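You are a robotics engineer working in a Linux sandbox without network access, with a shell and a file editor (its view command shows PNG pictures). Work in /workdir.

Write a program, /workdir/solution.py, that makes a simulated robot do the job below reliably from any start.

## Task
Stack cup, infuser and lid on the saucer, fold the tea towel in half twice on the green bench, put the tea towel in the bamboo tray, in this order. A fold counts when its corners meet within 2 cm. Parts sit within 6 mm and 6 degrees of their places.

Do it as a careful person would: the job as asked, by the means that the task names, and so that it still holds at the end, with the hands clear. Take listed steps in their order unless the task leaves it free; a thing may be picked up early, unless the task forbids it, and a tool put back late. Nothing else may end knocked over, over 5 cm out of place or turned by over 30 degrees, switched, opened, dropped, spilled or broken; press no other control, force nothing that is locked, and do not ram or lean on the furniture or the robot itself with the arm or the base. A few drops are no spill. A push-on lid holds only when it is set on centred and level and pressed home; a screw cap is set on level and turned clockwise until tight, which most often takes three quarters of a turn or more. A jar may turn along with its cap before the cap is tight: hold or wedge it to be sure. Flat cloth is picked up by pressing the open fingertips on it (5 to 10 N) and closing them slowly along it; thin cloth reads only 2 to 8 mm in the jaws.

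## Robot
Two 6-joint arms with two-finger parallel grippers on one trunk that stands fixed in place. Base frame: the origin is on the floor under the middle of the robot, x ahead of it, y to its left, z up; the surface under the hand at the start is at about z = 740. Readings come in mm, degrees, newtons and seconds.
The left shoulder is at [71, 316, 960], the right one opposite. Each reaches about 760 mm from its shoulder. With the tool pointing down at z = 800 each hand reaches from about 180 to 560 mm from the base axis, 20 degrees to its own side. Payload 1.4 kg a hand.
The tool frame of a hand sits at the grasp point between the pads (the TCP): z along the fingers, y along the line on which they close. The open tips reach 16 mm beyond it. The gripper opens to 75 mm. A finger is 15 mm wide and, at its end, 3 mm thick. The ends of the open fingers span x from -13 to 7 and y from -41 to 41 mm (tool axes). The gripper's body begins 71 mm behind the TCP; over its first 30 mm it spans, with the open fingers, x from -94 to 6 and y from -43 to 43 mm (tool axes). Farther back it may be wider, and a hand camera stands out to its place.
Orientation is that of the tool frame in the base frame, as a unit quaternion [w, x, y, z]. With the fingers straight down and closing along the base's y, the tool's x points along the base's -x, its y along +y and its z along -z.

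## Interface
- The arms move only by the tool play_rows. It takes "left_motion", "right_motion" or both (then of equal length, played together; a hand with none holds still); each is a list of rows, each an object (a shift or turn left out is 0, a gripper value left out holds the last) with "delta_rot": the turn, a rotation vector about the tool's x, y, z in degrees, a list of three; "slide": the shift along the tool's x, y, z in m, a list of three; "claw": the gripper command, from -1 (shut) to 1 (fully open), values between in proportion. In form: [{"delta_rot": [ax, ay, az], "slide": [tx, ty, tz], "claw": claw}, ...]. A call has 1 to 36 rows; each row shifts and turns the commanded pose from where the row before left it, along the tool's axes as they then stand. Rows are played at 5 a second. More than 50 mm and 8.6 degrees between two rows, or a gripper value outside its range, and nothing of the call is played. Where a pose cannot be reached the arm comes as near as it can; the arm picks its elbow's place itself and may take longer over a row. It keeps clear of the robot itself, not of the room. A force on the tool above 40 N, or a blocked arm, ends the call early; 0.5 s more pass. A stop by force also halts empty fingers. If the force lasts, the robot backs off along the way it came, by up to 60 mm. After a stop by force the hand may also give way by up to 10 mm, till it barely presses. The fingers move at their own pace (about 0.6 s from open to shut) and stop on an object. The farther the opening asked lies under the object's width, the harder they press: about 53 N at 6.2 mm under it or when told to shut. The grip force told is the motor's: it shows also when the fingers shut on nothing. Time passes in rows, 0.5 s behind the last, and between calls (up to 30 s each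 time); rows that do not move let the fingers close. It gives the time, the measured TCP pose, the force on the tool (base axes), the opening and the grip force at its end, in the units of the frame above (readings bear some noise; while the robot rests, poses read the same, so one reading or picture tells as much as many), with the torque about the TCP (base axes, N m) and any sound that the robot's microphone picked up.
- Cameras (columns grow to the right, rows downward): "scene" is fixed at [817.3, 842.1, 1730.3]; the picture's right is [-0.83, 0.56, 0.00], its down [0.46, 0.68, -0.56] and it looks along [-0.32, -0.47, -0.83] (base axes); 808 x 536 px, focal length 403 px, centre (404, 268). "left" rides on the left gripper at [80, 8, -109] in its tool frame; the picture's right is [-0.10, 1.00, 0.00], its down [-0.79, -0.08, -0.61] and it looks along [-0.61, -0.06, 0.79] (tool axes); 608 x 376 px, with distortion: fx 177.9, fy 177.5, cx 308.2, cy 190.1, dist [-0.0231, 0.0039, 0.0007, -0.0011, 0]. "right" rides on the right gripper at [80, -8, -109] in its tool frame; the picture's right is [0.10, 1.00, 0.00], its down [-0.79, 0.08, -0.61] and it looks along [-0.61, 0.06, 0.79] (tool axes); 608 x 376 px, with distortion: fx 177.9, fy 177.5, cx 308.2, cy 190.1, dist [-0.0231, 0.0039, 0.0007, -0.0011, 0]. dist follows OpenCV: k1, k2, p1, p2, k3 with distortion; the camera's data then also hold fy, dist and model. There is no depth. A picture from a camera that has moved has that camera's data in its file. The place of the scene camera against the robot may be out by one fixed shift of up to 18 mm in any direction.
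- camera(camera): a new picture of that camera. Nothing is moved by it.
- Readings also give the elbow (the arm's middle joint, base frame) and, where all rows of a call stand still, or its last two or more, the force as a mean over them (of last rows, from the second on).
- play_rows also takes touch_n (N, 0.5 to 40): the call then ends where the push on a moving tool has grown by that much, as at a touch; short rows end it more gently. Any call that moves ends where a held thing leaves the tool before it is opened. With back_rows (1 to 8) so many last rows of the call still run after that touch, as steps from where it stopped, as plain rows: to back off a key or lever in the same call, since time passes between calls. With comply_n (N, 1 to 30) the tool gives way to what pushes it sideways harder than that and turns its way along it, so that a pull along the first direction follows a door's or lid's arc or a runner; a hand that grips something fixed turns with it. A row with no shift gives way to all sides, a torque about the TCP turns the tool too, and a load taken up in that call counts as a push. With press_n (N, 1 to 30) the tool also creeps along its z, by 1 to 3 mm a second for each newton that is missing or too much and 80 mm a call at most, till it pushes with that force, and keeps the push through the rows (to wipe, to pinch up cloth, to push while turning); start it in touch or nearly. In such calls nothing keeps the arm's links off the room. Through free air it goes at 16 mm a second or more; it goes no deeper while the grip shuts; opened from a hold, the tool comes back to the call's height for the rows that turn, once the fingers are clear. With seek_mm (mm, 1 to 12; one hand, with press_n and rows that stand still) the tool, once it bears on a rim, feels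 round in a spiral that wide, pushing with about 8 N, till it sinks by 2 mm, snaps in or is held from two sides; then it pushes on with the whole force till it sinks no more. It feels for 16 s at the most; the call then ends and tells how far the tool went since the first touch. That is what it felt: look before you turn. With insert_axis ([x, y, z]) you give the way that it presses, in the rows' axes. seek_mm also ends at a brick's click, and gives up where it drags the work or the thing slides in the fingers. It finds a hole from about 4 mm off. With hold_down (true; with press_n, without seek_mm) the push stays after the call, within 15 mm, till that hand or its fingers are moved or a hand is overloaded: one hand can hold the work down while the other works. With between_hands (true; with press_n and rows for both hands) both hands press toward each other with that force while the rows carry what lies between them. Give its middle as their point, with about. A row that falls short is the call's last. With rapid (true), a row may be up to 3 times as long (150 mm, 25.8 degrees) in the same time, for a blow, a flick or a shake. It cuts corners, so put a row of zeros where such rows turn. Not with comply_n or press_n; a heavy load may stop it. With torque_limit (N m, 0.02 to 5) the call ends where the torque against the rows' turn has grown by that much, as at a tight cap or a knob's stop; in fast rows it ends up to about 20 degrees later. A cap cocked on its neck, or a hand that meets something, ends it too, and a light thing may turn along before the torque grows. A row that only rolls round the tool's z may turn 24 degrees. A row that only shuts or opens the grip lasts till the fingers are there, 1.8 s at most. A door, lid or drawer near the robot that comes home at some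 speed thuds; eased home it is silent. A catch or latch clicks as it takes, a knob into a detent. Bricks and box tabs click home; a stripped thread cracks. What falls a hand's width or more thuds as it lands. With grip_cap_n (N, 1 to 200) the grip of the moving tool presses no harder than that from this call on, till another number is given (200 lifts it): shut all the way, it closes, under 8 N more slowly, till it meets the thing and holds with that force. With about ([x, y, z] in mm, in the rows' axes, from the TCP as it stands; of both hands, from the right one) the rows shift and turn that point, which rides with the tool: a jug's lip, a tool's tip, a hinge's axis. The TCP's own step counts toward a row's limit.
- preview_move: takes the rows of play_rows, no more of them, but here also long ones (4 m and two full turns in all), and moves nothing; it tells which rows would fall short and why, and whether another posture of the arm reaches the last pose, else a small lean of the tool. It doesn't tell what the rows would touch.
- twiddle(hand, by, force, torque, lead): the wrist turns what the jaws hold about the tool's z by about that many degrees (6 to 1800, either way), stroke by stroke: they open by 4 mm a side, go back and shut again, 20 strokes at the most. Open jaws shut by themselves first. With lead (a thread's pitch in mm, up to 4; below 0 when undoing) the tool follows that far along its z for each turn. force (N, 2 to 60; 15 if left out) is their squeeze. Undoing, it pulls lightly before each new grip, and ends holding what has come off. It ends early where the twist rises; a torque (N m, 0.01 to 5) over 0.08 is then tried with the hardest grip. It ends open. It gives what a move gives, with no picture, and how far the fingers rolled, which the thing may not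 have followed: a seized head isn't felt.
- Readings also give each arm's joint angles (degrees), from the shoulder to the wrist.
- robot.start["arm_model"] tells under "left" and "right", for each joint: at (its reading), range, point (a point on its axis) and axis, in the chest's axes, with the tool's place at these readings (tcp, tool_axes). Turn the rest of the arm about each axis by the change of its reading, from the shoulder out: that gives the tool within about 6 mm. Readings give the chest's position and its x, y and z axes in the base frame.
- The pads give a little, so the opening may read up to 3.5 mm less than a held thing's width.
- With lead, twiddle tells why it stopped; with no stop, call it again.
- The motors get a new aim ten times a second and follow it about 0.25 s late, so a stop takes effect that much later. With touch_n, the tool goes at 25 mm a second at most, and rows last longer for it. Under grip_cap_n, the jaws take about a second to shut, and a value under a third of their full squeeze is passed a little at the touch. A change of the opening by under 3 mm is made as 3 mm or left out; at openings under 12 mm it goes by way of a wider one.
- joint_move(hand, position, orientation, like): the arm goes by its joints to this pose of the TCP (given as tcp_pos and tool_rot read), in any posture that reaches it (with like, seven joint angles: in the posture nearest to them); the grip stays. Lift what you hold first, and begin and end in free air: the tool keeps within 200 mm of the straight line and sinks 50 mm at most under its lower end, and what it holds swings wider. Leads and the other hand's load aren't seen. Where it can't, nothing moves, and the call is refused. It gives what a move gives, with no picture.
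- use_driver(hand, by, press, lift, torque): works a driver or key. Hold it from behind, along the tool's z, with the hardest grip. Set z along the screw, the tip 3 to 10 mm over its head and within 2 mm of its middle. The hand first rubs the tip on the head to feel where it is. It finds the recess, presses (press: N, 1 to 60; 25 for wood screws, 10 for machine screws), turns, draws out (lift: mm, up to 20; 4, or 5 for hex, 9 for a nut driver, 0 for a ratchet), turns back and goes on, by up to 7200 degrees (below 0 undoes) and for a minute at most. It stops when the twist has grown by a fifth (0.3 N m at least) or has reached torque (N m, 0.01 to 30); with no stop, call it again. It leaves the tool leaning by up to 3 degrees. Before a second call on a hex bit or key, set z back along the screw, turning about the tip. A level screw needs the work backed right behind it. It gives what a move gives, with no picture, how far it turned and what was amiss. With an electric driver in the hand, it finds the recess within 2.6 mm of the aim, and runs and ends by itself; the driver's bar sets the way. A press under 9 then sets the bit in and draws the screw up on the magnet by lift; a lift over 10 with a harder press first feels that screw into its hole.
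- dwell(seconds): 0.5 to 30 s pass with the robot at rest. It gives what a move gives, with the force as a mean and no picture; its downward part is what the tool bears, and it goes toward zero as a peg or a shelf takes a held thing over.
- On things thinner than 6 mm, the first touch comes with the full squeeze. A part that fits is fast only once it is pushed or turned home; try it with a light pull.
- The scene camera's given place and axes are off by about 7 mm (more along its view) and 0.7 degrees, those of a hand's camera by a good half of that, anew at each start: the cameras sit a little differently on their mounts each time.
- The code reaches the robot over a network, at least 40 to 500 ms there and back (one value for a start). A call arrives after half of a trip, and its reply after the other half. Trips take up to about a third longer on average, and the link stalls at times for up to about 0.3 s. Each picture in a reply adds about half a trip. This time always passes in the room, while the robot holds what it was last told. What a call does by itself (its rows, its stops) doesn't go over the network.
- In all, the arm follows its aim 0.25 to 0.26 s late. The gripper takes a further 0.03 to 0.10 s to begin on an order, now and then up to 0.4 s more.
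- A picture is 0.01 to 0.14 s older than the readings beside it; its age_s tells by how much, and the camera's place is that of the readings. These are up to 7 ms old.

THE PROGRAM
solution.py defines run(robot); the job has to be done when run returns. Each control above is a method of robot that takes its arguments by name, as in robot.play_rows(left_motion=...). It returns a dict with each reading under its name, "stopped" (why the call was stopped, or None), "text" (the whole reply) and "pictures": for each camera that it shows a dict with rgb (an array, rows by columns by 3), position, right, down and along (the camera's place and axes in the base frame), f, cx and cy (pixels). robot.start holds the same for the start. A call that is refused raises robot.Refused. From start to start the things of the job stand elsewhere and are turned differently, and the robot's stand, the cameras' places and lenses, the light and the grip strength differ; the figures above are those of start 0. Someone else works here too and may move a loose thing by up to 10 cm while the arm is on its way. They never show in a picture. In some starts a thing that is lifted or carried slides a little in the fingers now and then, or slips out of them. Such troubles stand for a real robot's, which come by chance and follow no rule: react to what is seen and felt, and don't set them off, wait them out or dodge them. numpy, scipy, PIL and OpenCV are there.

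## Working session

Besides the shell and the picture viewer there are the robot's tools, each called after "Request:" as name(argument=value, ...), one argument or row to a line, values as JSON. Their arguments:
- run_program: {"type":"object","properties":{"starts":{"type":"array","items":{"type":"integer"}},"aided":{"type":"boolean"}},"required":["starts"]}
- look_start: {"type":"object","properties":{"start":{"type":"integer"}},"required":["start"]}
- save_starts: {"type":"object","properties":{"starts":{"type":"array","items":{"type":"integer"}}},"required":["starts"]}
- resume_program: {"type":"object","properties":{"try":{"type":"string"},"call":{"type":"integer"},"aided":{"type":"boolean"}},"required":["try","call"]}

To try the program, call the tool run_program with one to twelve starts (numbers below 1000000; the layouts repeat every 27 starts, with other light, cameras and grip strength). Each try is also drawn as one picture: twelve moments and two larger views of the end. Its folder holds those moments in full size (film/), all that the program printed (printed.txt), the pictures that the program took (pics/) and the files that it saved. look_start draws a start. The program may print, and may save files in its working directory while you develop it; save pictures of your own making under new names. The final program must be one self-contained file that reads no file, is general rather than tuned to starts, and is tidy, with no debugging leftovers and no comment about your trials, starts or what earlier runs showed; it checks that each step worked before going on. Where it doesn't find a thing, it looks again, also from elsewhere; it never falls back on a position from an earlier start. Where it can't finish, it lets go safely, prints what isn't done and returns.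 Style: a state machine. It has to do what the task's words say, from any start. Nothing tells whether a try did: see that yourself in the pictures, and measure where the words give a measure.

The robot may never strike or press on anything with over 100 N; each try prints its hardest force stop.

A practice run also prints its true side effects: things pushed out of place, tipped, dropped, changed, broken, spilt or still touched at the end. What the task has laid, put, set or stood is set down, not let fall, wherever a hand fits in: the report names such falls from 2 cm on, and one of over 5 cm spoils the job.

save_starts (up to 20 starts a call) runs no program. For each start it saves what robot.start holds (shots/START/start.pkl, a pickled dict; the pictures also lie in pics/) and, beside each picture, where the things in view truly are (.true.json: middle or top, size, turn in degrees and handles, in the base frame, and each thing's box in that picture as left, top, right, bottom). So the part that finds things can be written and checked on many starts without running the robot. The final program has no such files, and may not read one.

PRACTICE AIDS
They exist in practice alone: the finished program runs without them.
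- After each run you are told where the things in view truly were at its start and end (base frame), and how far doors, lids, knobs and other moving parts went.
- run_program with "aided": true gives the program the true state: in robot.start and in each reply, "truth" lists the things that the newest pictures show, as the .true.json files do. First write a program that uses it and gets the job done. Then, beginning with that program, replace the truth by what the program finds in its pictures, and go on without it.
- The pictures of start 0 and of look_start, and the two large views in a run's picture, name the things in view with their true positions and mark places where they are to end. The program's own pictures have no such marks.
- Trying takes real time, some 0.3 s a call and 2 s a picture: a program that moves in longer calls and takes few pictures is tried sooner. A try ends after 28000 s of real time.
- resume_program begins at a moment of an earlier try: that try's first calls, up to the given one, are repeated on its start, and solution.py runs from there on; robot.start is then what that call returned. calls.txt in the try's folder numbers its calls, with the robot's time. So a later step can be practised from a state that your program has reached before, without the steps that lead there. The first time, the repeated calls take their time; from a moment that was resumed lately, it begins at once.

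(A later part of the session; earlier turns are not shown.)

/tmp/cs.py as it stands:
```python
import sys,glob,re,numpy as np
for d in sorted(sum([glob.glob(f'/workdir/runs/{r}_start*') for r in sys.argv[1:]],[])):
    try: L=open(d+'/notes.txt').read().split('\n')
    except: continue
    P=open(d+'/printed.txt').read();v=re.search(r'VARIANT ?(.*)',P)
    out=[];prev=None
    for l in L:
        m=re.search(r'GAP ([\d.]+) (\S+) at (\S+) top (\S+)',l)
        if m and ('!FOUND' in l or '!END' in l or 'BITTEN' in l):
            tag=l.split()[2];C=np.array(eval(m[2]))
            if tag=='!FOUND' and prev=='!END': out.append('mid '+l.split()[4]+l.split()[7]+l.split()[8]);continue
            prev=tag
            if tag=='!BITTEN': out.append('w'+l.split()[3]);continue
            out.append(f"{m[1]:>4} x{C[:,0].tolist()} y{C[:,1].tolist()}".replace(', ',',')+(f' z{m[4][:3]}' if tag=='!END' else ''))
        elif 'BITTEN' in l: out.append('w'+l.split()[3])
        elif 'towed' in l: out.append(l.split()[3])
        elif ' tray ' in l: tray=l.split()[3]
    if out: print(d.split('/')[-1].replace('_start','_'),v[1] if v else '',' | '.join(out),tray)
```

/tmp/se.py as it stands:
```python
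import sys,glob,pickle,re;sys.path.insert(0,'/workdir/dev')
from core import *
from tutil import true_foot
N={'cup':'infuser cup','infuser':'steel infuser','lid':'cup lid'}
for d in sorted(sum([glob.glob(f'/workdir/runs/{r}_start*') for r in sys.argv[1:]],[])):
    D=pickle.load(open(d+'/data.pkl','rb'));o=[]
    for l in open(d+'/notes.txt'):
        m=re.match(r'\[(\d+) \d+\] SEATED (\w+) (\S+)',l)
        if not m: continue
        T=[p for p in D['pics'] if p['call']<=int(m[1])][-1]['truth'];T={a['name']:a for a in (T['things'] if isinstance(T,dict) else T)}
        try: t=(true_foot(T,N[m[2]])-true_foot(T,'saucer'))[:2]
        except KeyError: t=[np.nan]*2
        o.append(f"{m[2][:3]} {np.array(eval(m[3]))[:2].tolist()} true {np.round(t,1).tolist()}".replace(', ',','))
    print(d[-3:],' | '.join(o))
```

Request:
run_program(
  starts=[300,301,302,303,304,305,306,307,308,309,310,311],
  aided=true,
)

```text
start 300: the program ran to its end; ended at 325 s after 271 calls; force stops 0; side effects: none; picture: runs/155_start300/film.png
truly, at the start (base frame, mm): saucer middle [475.0, 334.0, 748.0], turned -93.0 degrees; infuser cup middle [268.0, 405.0, 776.0], turned 66.0 degrees; steel infuser middle [715.0, 350.0, 769.0], turned -149.0 degrees; cup lid middle [452.0, 471.0, 755.0], turned 133.0 degrees; tea towel middle [471.0, 16.0, 741.0], its own corners [[325.0, -216.0, 741.0], [636.0, -207.0, 741.0], [619.0, 250.0, 741.0], [305.0, 238.0, 743.0]], 99% lying open; green bench top [545.0, 0.0, 740.0], turned -90.0 degrees; linen tray top [395.0, -370.0, 745.0], turned -90.0 degrees
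truly, at the end (base frame, mm): saucer middle [475.0, 334.0, 748.0], turned -93.0 degrees; infuser cup middle [483.0, 346.0, 781.0], turned 56.0 degrees; steel infuser middle [476.0, 333.0, 802.0], turned -163.0 degrees; cup lid middle [475.0, 333.0, 840.0], turned 115.0 degrees; tea towel middle [389.0, -358.0, 749.0], its own corners [[491.0, -279.0, 746.0], [500.0, -294.0, 751.0], [499.0, -276.0, 750.0], [497.0, -277.0, 748.0]], 26% lying open; green bench top [545.0, 0.0, 740.0], turned -90.0 degrees; linen tray top [395.0, -370.0, 745.0], turned -90.0 degrees; bamboo tray middle [395.0, -370.0, 755.0], turned -90.0 degrees
VARIANT b55
done: stack the tea set
done: fold the towel twice
done: put the towel in the tray

start 301: the program ran to its end; ended at 328 s after 313 calls; force stops 0; side effects: none; picture: runs/155_start301/film.png
truly, at the start (base frame, mm): saucer middle [438.0, 134.0, 748.0], turned 90.0 degrees; infuser cup middle [281.0, 247.0, 776.0], turned 86.0 degrees; steel infuser middle [660.0, 63.0, 769.0], turned 37.0 degrees; cup lid middle [560.0, 215.0, 755.0], turned -119.0 degrees; tea towel middle [385.0, -203.0, 741.0], its own corners [[236.0, -434.0, 741.0], [547.0, -428.0, 741.0], [536.0, 30.0, 741.0], [222.0, 21.0, 743.0]], 98% lying open; green bench top [545.0, -200.0, 740.0], turned -90.0 degrees; linen tray top [395.0, -570.0, 745.0], turned -90.0 degrees
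truly, at the end (base frame, mm): saucer middle [438.0, 134.0, 748.0], turned 90.0 degrees; infuser cup middle [439.0, 148.0, 781.0], turned 87.0 degrees; steel infuser middle [438.0, 133.0, 802.0], turned 50.0 degrees; cup lid middle [438.0, 134.0, 840.0], turned -133.0 degrees; tea towel middle [389.0, -569.0, 753.0], its own corners [[488.0, -506.0, 746.0], [493.0, -512.0, 763.0], [501.0, -504.0, 752.0], [493.0, -502.0, 749.0]], 23% lying open; green bench top [545.0, -200.0, 740.0], turned -90.0 degrees; linen tray top [395.0, -570.0, 745.0], turned -90.0 degrees; bamboo tray middle [395.0, -570.0, 755.0], turned -90.0 degrees
VARIANT b59
second_fold: the pinch did not take the towel well
done: stack the tea set
done: fold the towel twice
done: put the towel in the tray

start 302: the program ran to its end; ended at 355 s after 272 calls; force stops 0; side effects: none; picture: runs/155_start302/film.png
truly, at the start (base frame, mm): saucer middle [473.0, 415.0, 748.0], turned -103.0 degrees; infuser cup middle [319.0, 376.0, 776.0], turned 65.0 degrees; steel infuser middle [652.0, 495.0, 769.0], turned -136.0 degrees; cup lid middle [688.0, 261.0, 755.0], turned -98.0 degrees; tea towel middle [427.0, 63.0, 741.0], its own corners [[295.0, -177.0, 741.0], [604.0, -150.0, 741.0], [561.0, 306.0, 741.0], [249.0, 275.0, 743.0]], 99% lying open; green bench top [595.0, 50.0, 740.0], turned -90.0 degrees; linen tray top [445.0, -320.0, 745.0], turned -90.0 degrees; bamboo tray middle [445.0, -320.0, 755.0], turned -90.0 degrees
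truly, at the end (base frame, mm): saucer middle [473.0, 415.0, 748.0], turned -103.0 degrees; infuser cup middle [480.0, 430.0, 781.0], turned 67.0 degrees; steel infuser middle [477.0, 416.0, 802.0], turned -109.0 degrees; cup lid middle [478.0, 416.0, 840.0], turned -79.0 degrees; tea towel middle [448.0, -318.0, 751.0], its own corners [[559.0, -258.0, 746.0], [567.0, -262.0, 750.0], [570.0, -261.0, 749.0], [567.0, -260.0, 747.0]], 24% lying open; green bench top [595.0, 50.0, 740.0], turned -90.0 degrees; linen tray top [445.0, -320.0, 745.0], turned -90.0 degrees; bamboo tray middle [445.0, -320.0, 755.0], turned -90.0 degrees
VARIANT b64
done: stack the tea set
done: fold the towel twice
done: put the towel in the tray

start 303: the program ran to its end; ended at 341 s after 309 calls; force stops 0; side effects: none; picture: runs/155_start303/film.png
truly, at the start (base frame, mm): saucer middle [333.0, 410.0, 748.0], turned 154.0 degrees; infuser cup middle [327.0, 246.0, 776.0], turned -26.0 degrees; steel infuser middle [656.0, 260.0, 769.0], turned 69.0 degrees; cup lid middle [629.0, 418.0, 755.0], turned 18.0 degrees; tea towel middle [429.0, -55.0, 741.0], its own corners [[280.0, -285.0, 741.0], [591.0, -280.0, 741.0], [580.0, 177.0, 741.0], [267.0, 169.0, 743.0]], 98% lying open; green bench top [545.0, -50.0, 740.0], turned -90.0 degrees; linen tray top [395.0, -420.0, 745.0], turned -90.0 degrees
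truly, at the end (base frame, mm): saucer middle [330.0, 407.0, 748.0], turned 155.0 degrees; infuser cup middle [341.0, 406.0, 781.0], turned 10.0 degrees; steel infuser middle [326.0, 406.0, 802.0], turned 114.0 degrees; cup lid middle [326.0, 406.0, 840.0], turned 28.0 degrees; tea towel middle [397.0, -416.0, 749.0], its own corners [[505.0, -347.0, 746.0], [503.0, -351.0, 751.0], [513.0, -341.0, 749.0], [509.0, -341.0, 748.0]], 26% lying open; green bench top [545.0, -50.0, 740.0], turned -90.0 degrees; linen tray top [395.0, -420.0, 745.0], turned -90.0 degrees; bamboo tray middle [395.0, -420.0, 755.0], turned -90.0 degrees
VARIANT b55
done: stack the tea set
done: fold the towel twice
done: put the towel in the tray

start 304: the program ran to its end; ended at 268 s after 255 calls; force stops 0; side effects: none; picture: runs/155_start304/film.png
truly, at the start (base frame, mm): saucer middle [441.0, 368.0, 748.0], turned -89.0 degrees; infuser cup middle [276.0, 360.0, 776.0], turned -112.0 degrees; steel infuser middle [682.0, 299.0, 769.0], turned -16.0 degrees; cup lid middle [537.0, 513.0, 755.0], turned 176.0 degrees; tea towel middle [452.0, 55.0, 741.0], its own corners [[325.0, -188.0, 741.0], [633.0, -154.0, 741.0], [582.0, 300.0, 741.0], [270.0, 263.0, 743.0]], 99% lying open; green bench top [545.0, 50.0, 740.0], turned -90.0 degrees; linen tray top [395.0, -320.0, 745.0], turned -90.0 degrees; bamboo tray middle [395.0, -320.0, 755.0], turned -90.0 degrees
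truly, at the end (base frame, mm): saucer middle [441.0, 368.0, 748.0], turned -89.0 degrees; infuser cup middle [431.0, 358.0, 781.0], turned -131.0 degrees; steel infuser middle [442.0, 368.0, 802.0], turned -4.0 degrees; cup lid middle [443.0, 368.0, 840.0], turned 160.0 degrees; tea towel middle [392.0, -309.0, 749.0], its own corners [[501.0, -242.0, 746.0], [501.0, -252.0, 751.0], [507.0, -231.0, 749.0], [504.0, -231.0, 748.0]], 26% lying open; green bench top [545.0, 50.0, 740.0], turned -90.0 degrees; linen tray top [395.0, -320.0, 745.0], turned -90.0 degrees; bamboo tray middle [395.0, -320.0, 755.0], turned -90.0 degrees
VARIANT b59
done: stack the tea set
done: fold the towel twice
done: put the towel in the tray

start 305: the program ran to its end; ended at 302 s after 307 calls; force stops 0; side effects: none; picture: runs/155_start305/film.png
truly, at the start (base frame, mm): saucer middle [486.0, 256.0, 748.0], turned -90.0 degrees; infuser cup middle [264.0, 371.0, 776.0], turned -104.0 degrees; steel infuser middle [743.0, 234.0, 769.0], turned 163.0 degrees; cup lid middle [476.0, 386.0, 755.0], turned -95.0 degrees; tea towel middle [397.0, -30.0, 741.0], its own corners [[229.0, -247.0, 741.0], [539.0, -268.0, 741.0], [567.0, 189.0, 741.0], [254.0, 207.0, 743.0]], 99% lying open; green bench top [545.0, -50.0, 740.0], turned -90.0 degrees; linen tray top [395.0, -420.0, 745.0], turned -90.0 degrees
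truly, at the end (base frame, mm): saucer middle [486.0, 256.0, 748.0], turned -90.0 degrees; infuser cup middle [474.0, 248.0, 781.0], turned -145.0 degrees; steel infuser middle [487.0, 256.0, 802.0], turned 163.0 degrees; cup lid middle [487.0, 256.0, 840.0], turned -113.0 degrees; tea towel middle [396.0, -420.0, 752.0], its own corners [[503.0, -352.0, 746.0], [501.0, -356.0, 751.0], [509.0, -344.0, 749.0], [505.0, -343.0, 748.0]], 23% lying open; green bench top [545.0, -50.0, 740.0], turned -90.0 degrees; linen tray top [395.0, -420.0, 745.0], turned -90.0 degrees; bamboo tray middle [395.0, -420.0, 755.0], turned -90.0 degrees
VARIANT b64
take_part: the cup is not where it was
done: stack the tea set
done: fold the towel twice
done: put the towel in the tray

start 306: the program ran to its end; ended at 267 s after 298 calls; force stops 0; side effects: none; picture: runs/155_start306/film.png
truly, at the start (base frame, mm): saucer middle [403.0, 325.0, 748.0], turned -98.0 degrees; infuser cup middle [216.0, 439.0, 776.0], turned 62.0 degrees; steel infuser middle [615.0, 293.0, 769.0], turned -113.0 degrees; cup lid middle [432.0, 503.0, 755.0], turned -6.0 degrees; tea towel middle [351.0, 26.0, 741.0], its own corners [[189.0, -196.0, 741.0], [500.0, -207.0, 741.0], [515.0, 250.0, 741.0], [201.0, 259.0, 743.0]], 99% lying open; green bench top [495.0, 0.0, 740.0], turned -90.0 degrees; linen tray top [345.0, -370.0, 745.0], turned -90.0 degrees; bamboo tray middle [345.0, -370.0, 755.0], turned -90.0 degrees
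truly, at the end (base frame, mm): saucer middle [403.0, 325.0, 748.0], turned -98.0 degrees; infuser cup middle [415.0, 331.0, 781.0], turned 24.0 degrees; steel infuser middle [403.0, 325.0, 802.0], turned -108.0 degrees; cup lid middle [403.0, 325.0, 840.0], turned -31.0 degrees; tea towel middle [346.0, -376.0, 751.0], its own corners [[461.0, -324.0, 746.0], [464.0, -326.0, 751.0], [471.0, -327.0, 749.0], [470.0, -327.0, 748.0]], 23% lying open; green bench top [495.0, 0.0, 740.0], turned -90.0 degrees; linen tray top [345.0, -370.0, 745.0], turned -90.0 degrees; bamboo tray middle [345.0, -370.0, 755.0], turned -90.0 degrees
VARIANT b55
take_part: the cup is not where it was
done: stack the tea set
done: fold the towel twice
done: put the towel in the tray

start 307: the program ran to its end; ended at 287 s after 319 calls; force stops 0; side effects: none; picture: runs/155_start307/film.png
truly, at the start (base frame, mm): saucer middle [479.0, 338.0, 748.0], turned -84.0 degrees; infuser cup middle [338.0, 399.0, 776.0], turned -90.0 degrees; steel infuser middle [713.0, 211.0, 769.0], turned -85.0 degrees; cup lid middle [514.0, 471.0, 755.0], turned -59.0 degrees; tea towel middle [443.0, 15.0, 741.0], its own corners [[304.0, -222.0, 741.0], [614.0, -203.0, 741.0], [584.0, 254.0, 741.0], [271.0, 232.0, 743.0]], 99% lying open; green bench top [595.0, 0.0, 740.0], turned -90.0 degrees; linen tray top [445.0, -370.0, 745.0], turned -90.0 degrees; bamboo tray middle [445.0, -370.0, 755.0], turned -90.0 degrees
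truly, at the end (base frame, mm): saucer middle [479.0, 338.0, 748.0], turned -84.0 degrees; infuser cup middle [476.0, 324.0, 781.0], turned -102.0 degrees; steel infuser middle [481.0, 339.0, 802.0], turned -72.0 degrees; cup lid middle [481.0, 339.0, 840.0], turned -75.0 degrees; tea towel middle [439.0, -361.0, 749.0], its own corners [[542.0, -285.0, 746.0], [543.0, -285.0, 751.0], [549.0, -279.0, 749.0], [545.0, -280.0, 747.0]], 25% lying open; green bench top [595.0, 0.0, 740.0], turned -90.0 degrees; linen tray top [445.0, -370.0, 745.0], turned -90.0 degrees; bamboo tray middle [445.0, -370.0, 755.0], turned -90.0 degrees
VARIANT b59
done: stack the tea set
done: fold the towel twice
done: put the towel in the tray

start 308: the program ran to its end; ended at 312 s after 272 calls; force stops 0; side effects: none; picture: runs/155_start308/film.png
truly, at the start (base frame, mm): saucer middle [363.0, 295.0, 748.0], turned -97.0 degrees; infuser cup middle [215.0, 260.0, 776.0], turned 90.0 degrees; steel infuser middle [627.0, 168.0, 769.0], turned -136.0 degrees; cup lid middle [457.0, 450.0, 755.0], turned -42.0 degrees; tea towel middle [336.0, -20.0, 741.0], its own corners [[184.0, -249.0, 741.0], [495.0, -247.0, 741.0], [490.0, 211.0, 741.0], [176.0, 206.0, 743.0]], 99% lying open; green bench top [495.0, -50.0, 740.0], turned -90.0 degrees; linen tray top [345.0, -420.0, 745.0], turned -90.0 degrees
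truly, at the end (base frame, mm): saucer middle [363.0, 295.0, 748.0], turned -97.0 degrees; infuser cup middle [367.0, 309.0, 781.0], turned 77.0 degrees; steel infuser middle [366.0, 295.0, 802.0], turned -123.0 degrees; cup lid middle [365.0, 295.0, 840.0], turned -63.0 degrees; tea towel middle [345.0, -426.0, 750.0], its own corners [[446.0, -347.0, 746.0], [451.0, -355.0, 751.0], [458.0, -356.0, 749.0], [453.0, -355.0, 748.0]], 25% lying open; green bench top [495.0, -50.0, 740.0], turned -90.0 degrees; linen tray top [345.0, -420.0, 745.0], turned -90.0 degrees; bamboo tray middle [345.0, -420.0, 755.0], turned -90.0 degrees
VARIANT b64
done: stack the tea set
done: fold the towel twice
done: put the towel in the tray

start 309: the program ran to its end; ended at 327 s after 326 calls; force stops 0; side effects: none; picture: runs/155_start309/film.png
truly, at the start (base frame, mm): saucer middle [291.0, 284.0, 748.0], turned -21.0 degrees; infuser cup middle [503.0, 393.0, 776.0], turned -175.0 degrees; steel infuser middle [667.0, 73.0, 769.0], turned 131.0 degrees; cup lid middle [657.0, 306.0, 755.0], turned 75.0 degrees; tea towel middle [390.0, -107.0, 741.0], its own corners [[239.0, -336.0, 741.0], [549.0, -333.0, 741.0], [543.0, 124.0, 741.0], [229.0, 118.0, 743.0]], 99% lying open; green bench top [545.0, -100.0, 740.0], turned -90.0 degrees; linen tray top [395.0, -470.0, 745.0], turned -90.0 degrees
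truly, at the end (base frame, mm): saucer middle [291.0, 284.0, 748.0], turned -21.0 degrees; infuser cup middle [276.0, 283.0, 781.0], turned -178.0 degrees; steel infuser middle [292.0, 283.0, 802.0], turned 76.0 degrees; cup lid middle [292.0, 283.0, 840.0], turned 146.0 degrees; tea towel middle [393.0, -476.0, 751.0], its own corners [[468.0, -407.0, 746.0], [510.0, -420.0, 748.0], [515.0, -416.0, 746.0], [502.0, -400.0, 747.0]], 25% lying open; green bench top [545.0, -100.0, 740.0], turned -90.0 degrees; linen tray top [395.0, -470.0, 745.0], turned -90.0 degrees; bamboo tray middle [395.0, -470.0, 755.0], turned -90.0 degrees
VARIANT b55
take_part: the lid is not where it was
take_part: the lid is not in the grip
take_part: the lid is not where it was
done: stack the tea set
done: fold the towel twice
done: put the towel in the tray

start 310: the program ran to its end; ended at 285 s after 298 calls; force stops 0; side effects: none; picture: runs/155_start310/film.png
truly, at the start (base frame, mm): saucer middle [356.0, 435.0, 748.0], turned 92.0 degrees; infuser cup middle [320.0, 268.0, 776.0], turned -38.0 degrees; steel infuser middle [668.0, 305.0, 769.0], turned 46.0 degrees; cup lid middle [548.0, 328.0, 755.0], turned 97.0 degrees; tea towel middle [490.0, -48.0, 741.0], its own corners [[363.0, -291.0, 741.0], [672.0, -257.0, 741.0], [619.0, 198.0, 741.0], [307.0, 160.0, 743.0]], 99% lying open; green bench top [595.0, -50.0, 740.0], turned -90.0 degrees; linen tray top [445.0, -420.0, 745.0], turned -90.0 degrees
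truly, at the end (base frame, mm): saucer middle [356.0, 435.0, 748.0], turned 92.0 degrees; infuser cup middle [371.0, 436.0, 781.0], turned 4.0 degrees; steel infuser middle [358.0, 436.0, 802.0], turned 72.0 degrees; cup lid middle [359.0, 436.0, 840.0], turned 128.0 degrees; tea towel middle [444.0, -412.0, 749.0], its own corners [[551.0, -342.0, 746.0], [555.0, -358.0, 751.0], [561.0, -338.0, 750.0], [558.0, -339.0, 748.0]], 25% lying open; green bench top [595.0, -50.0, 740.0], turned -90.0 degrees; linen tray top [445.0, -420.0, 745.0], turned -90.0 degrees; bamboo tray middle [445.0, -420.0, 755.0], turned -90.0 degrees
VARIANT b59
take_part: the lid is not where it was
done: stack the tea set
done: fold the towel twice
done: put the towel in the tray

start 311: the program ran to its end; ended at 336 s after 287 calls; force stops 0; side effects: none; picture: runs/155_start311/film.png
truly, at the start (base frame, mm): saucer middle [454.0, 385.0, 748.0], turned -179.0 degrees; infuser cup middle [322.0, 310.0, 776.0], turned -67.0 degrees; steel infuser middle [652.0, 352.0, 769.0], turned -8.0 degrees; cup lid middle [570.0, 512.0, 755.0], turned -163.0 degrees; tea towel middle [417.0, 13.0, 741.0], its own corners [[253.0, -207.0, 741.0], [564.0, -222.0, 741.0], [583.0, 235.0, 741.0], [269.0, 247.0, 743.0]], 99% lying open; green bench top [595.0, 0.0, 740.0], turned -90.0 degrees; linen tray top [445.0, -370.0, 745.0], turned -90.0 degrees; bamboo tray middle [445.0, -370.0, 755.0], turned -90.0 degrees
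truly, at the end (base frame, mm): saucer middle [454.0, 385.0, 748.0], turned -179.0 degrees; infuser cup middle [459.0, 372.0, 781.0], turned -69.0 degrees; steel infuser middle [453.0, 385.0, 802.0], turned -16.0 degrees; cup lid middle [453.0, 386.0, 840.0], turned -159.0 degrees; tea towel middle [439.0, -364.0, 750.0], its own corners [[543.0, -290.0, 746.0], [549.0, -299.0, 751.0], [550.0, -284.0, 750.0], [548.0, -287.0, 748.0]], 25% lying open; green bench top [595.0, 0.0, 740.0], turned -90.0 degrees; linen tray top [445.0, -370.0, 745.0], turned -90.0 degrees; bamboo tray middle [445.0, -370.0, 755.0], turned -90.0 degrees
VARIANT b64
done: stack the tea set
done: fold the towel twice
done: put the towel in the tray
```

```bash
cd /workdir; python3 /tmp/bl.py 155; python3 /tmp/se.py 155; python3 /tmp/cs.py 155
```

```text
155_start300 5.2s w4.2 lag  -2.5 dz -0.5 dx -3.5 tilt  -0 M0 -0.43 F [0.7, -3.7, 11.3] dx[0, 3, -2, -3] dy[9, -14, 1, 3]
155_start301 5.0s w3.6 lag  -5.7 dz  0.4 dx -6.0 tilt  -0 M0 -0.37 F [-3.2, -3.0, 13.9] dx[-4, 3, 5, -4] dy[9, -9, -5, 4]
155_start302 5.3s w3.6 lag  -4.8 dz -0.6 dx -3.8 tilt  -3 M0 -0.46 F [-1.7, -4.9, 12.7] dx[-2, 0, 1, 0] dy[8, -2, -6, -2]
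155_start303 4.9s w3.9 lag  -5.1 dz  4.2 dx -5.1 tilt  -1 M0 -0.38 F [-0.4, -3.1, 13.8] dx[1, -3, 1, 1] dy[7, -6, -1, 1]
155_start304 9.4s w8.3 lag   7.8 dz  3.4 dx -5.3 tilt   4 M0 -0.52 F [0.4, -6.8, 13.0] dx[0, 0, 0, 1] dy[8, -15, 3, 4]
155_start305 4.6s w8.5 lag  10.4 dz  1.9 dx -3.0 tilt  -0 M0 -0.48 F [1.6, -7.1, 12.2] dx[1, 0, 0, 0] dy[9, -9, 0, 2]
155_start306 4.8s w3.8 lag  -3.4 dz  1.7 dx -5.9 tilt  -2 M0 -0.44 F [-1.6, -3.4, 13.1] dx[-2, 0, 2, 2] dy[7, -1, -4, -2]
155_start307 5.0s w4.2 lag  -5.9 dz -0.3 dx -3.8 tilt   0 M0 -0.32 F [-0.3, -2.0, 12.5] dx[2, -2, -1, 0] dy[4, -4, -1, -1]
155_start308 4.8s w8.0 lag  -4.1 dz  2.7 dx -3.8 tilt   1 M0 -0.39 F [0.4, -2.5, 10.4] dx[-2, 0, 2, 1] dy[15, -4, -8, -4]
155_start309 4.9s w4.2 lag  -0.9 dz -1.3 dx -4.7 tilt   2 M0 -0.39 F [-1.1, -2.4, 11.6] dx[-27, 12, 12, 2] dy[12, -9, -10, 9]
155_start310 5.0s w4.7 lag  -5.4 dz  2.5 dx -4.5 tilt   2 M0 -0.45 F [-1.0, -4.1, 11.6] dx[1, -1, 1, 1] dy[9, -14, 1, 2]
155_start311 9.6s w4.4 lag  -4.3 dz  0.3 dx -4.2 tilt   1 M0 -0.41 F [-1.5, -3.0, 12.7] dx[0, 2, -1, -1] dy[8, -10, 1, 1]
300 cup [0.0,0.1] true [-0.4,-0.4] | inf [1.3,-0.6] true [1.0,-1.0] | lid [0.8,-0.6] true [0.0,-1.0]
301 cup [0.9,-0.1] true [0.2,-1.0] | inf [0.2,-0.5] true [0.0,-1.0] | lid [1.0,0.1] true [0.0,0.0]
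302 cup [0.1,0.8] true [0.1,0.2] | inf [3.6,0.6] true [2.0,1.0] | lid [4.4,0.9] true [5.0,1.0]
303 cup [0.8,-0.8] true [1.2,-1.3] | inf [-2.3,-5.1] true [-1.0,-5.0] | inf [-0.9,-2.2] true [-1.0,-2.0] | lid [-3.4,-1.3] true [-4.0,-1.0]
304 cup [-1.0,0.6] true [-0.2,1.3] | inf [2.3,-0.5] true [2.0,0.0] | lid [2.4,0.2] true [2.0,0.0]
305 cup [0.0,-0.2] true [0.3,0.6] | inf [0.9,1.1] true [1.0,1.0] | lid [1.8,-0.2] true [1.0,0.0]
306 cup [-1.6,0.1] true [-1.7,-0.1] | inf [0.9,1.2] true [-1.0,1.0] | lid [0.5,0.4] true [0.0,0.0]
307 cup [-0.9,-0.6] true [-0.9,0.7] | inf [1.9,0.9] true [2.0,1.0] | lid [1.6,0.8] true [2.0,1.0]
308 cup [-0.5,-0.1] true [-0.4,-0.6] | inf [3.4,0.1] true [3.0,0.0] | lid [1.6,0.4] true [2.0,0.0]
309 cup [-1.3,0.2] true [-0.0,-0.5] | inf [0.3,0.6] true [1.0,-1.0] | lid [1.3,-0.9] true [1.0,-1.0]
310 cup [-0.2,-0.6] true [-1.0,-0.0] | inf [3.3,1.0] true [2.0,1.0] | lid [3.2,1.0] true [3.0,1.0]
311 cup [0.2,0.5] true [-0.4,1.0] | inf [0.8,0.9] true [-1.0,0.0] | lid [-0.6,0.7] true [-1.0,1.0]
155_300 b55 15.3 x[-7,0,5,1] y[5,0,-4,-2] | 14.5 x[-6,0,4,3] y[-6,1,4,1] | w4.20 | 3.60 | 3.70 | 18.2 x[-6,3,2,0] y[3,-13,5,4] z772 | mid [392,-375]d[228,229]w[141,138] [397,-369]
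155_301 b59 18.1 x[-10,3,7,0] y[3,3,-3,-3] | 16.6 x[-2,-4,2,3] y[-9,3,7,0] | w3.60 | 3.40 | 3.40 | 18.7 x[-6,-1,7,-1] y[0,-6,2,4] z784 | mid [381,-587]d[195,224]w[140,167] [391,-568]
155_302 b64 14.7 x[-7,-1,5,2] y[6,-1,-3,-2] | 13.9 x[-5,1,3,1] y[-6,0,5,2] | w3.60 | 3.40 | 3.40 | 11.8 x[-7,1,4,1] y[2,-2,-1,0] z776 | mid [448,-345]d[206,231]w[140,188] [448,-322]
155_303 b55 16.2 x[-9,0,5,3] y[4,1,-4,0] | 14.9 x[-3,-1,4,0] y[-9,0,5,3] | w3.90 | 3.10 | 3.10 | 14.3 x[-2,-4,5,1] y[-2,-6,4,4] z768 | mid [404,-430]d[228,238]w[143,159] [398,-420]
155_304 b59 17.8 x[-11,2,5,5] y[1,2,-4,0] | 18.1 x[-2,-2,4,0] y[-11,2,5,4] | w8.30 | 3.70 | 3.70 | 21.9 x[-2,-2,4,1] y[-3,-13,8,8] z768 | mid [382,-337]d[223,229]w[165,167] [384,-325]
155_305 b64 18.9 x[-12,1,6,5] y[3,2,-4,0] | 18.5 x[-2,-3,4,0] y[-12,2,5,4] | w8.50 | 8.10 | 8.10 | 14.6 x[-1,-3,4,0] y[-3,-7,5,6] z784 | mid [397,-432]d[239,231]w[147,148] [390,-421]
155_306 b55 12.7 x[-5,1,4,1] y[5,1,-3,-3] | 12.0 x[-4,-2,3,2] y[-5,1,3,1] | w3.80 | 3.80 | 3.80 | 10.9 x[-6,-2,5,4] y[2,0,-1,-1] z776 | mid [354,-386]d[235,233]w[153,149] [349,-372]
155_307 b59 15.0 x[-7,0,4,2] y[5,0,-4,0] | 14.9 x[-5,0,5,0] y[-7,1,4,3] | w4.20 | 3.50 | 3.50 |  9.7 x[-3,-2,4,0] y[-3,-3,3,2] z764 | mid [436,-391]d[219,226]w[169,182] [441,-372]
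155_308 b64 17.3 x[-9,2,5,2] y[5,0,-4,0] | 15.6 x[-4,-1,4,0] y[-9,2,5,2] | w8.00 | 6.60 | 6.60 | 15.3 x[-6,-1,6,1] y[6,-2,-3,-2] z772 | mid [345,-435]d[231,231]w[163,159] [344,-423]
155_309 b55 16.7 x[-8,0,5,3] y[5,1,-5,-1] | 15.6 x[-4,-1,4,1] y[-8,0,5,2] | w4.20 | 4.00 | 4.20 | 47.9 x[-31,11,16,3] y[4,-9,-5,11] z775 | mid [384,-480]d[225,240]w[154,166] [383,-463]
155_310 b59 16.7 x[-8,0,5,3] y[6,0,-4,-1] | 15.9 x[-6,0,4,1] y[-7,0,5,3] | w4.70 | 3.40 | 3.60 | 20.9 x[-5,-1,5,2] y[2,-14,6,5] z766 | mid [438,-430]d[228,230]w[136,149] [437,-421]
155_311 b64 16.2 x[-9,1,5,3] y[4,1,-4,-2] | 16.2 x[-4,-1,4,2] y[-8,1,5,2] | w4.40 | 3.60 | 3.60 | 15.1 x[-4,1,3,1] y[0,-9,6,3] z780 | mid [437,-381]d[228,229]w[151,151] [441,-375]
```

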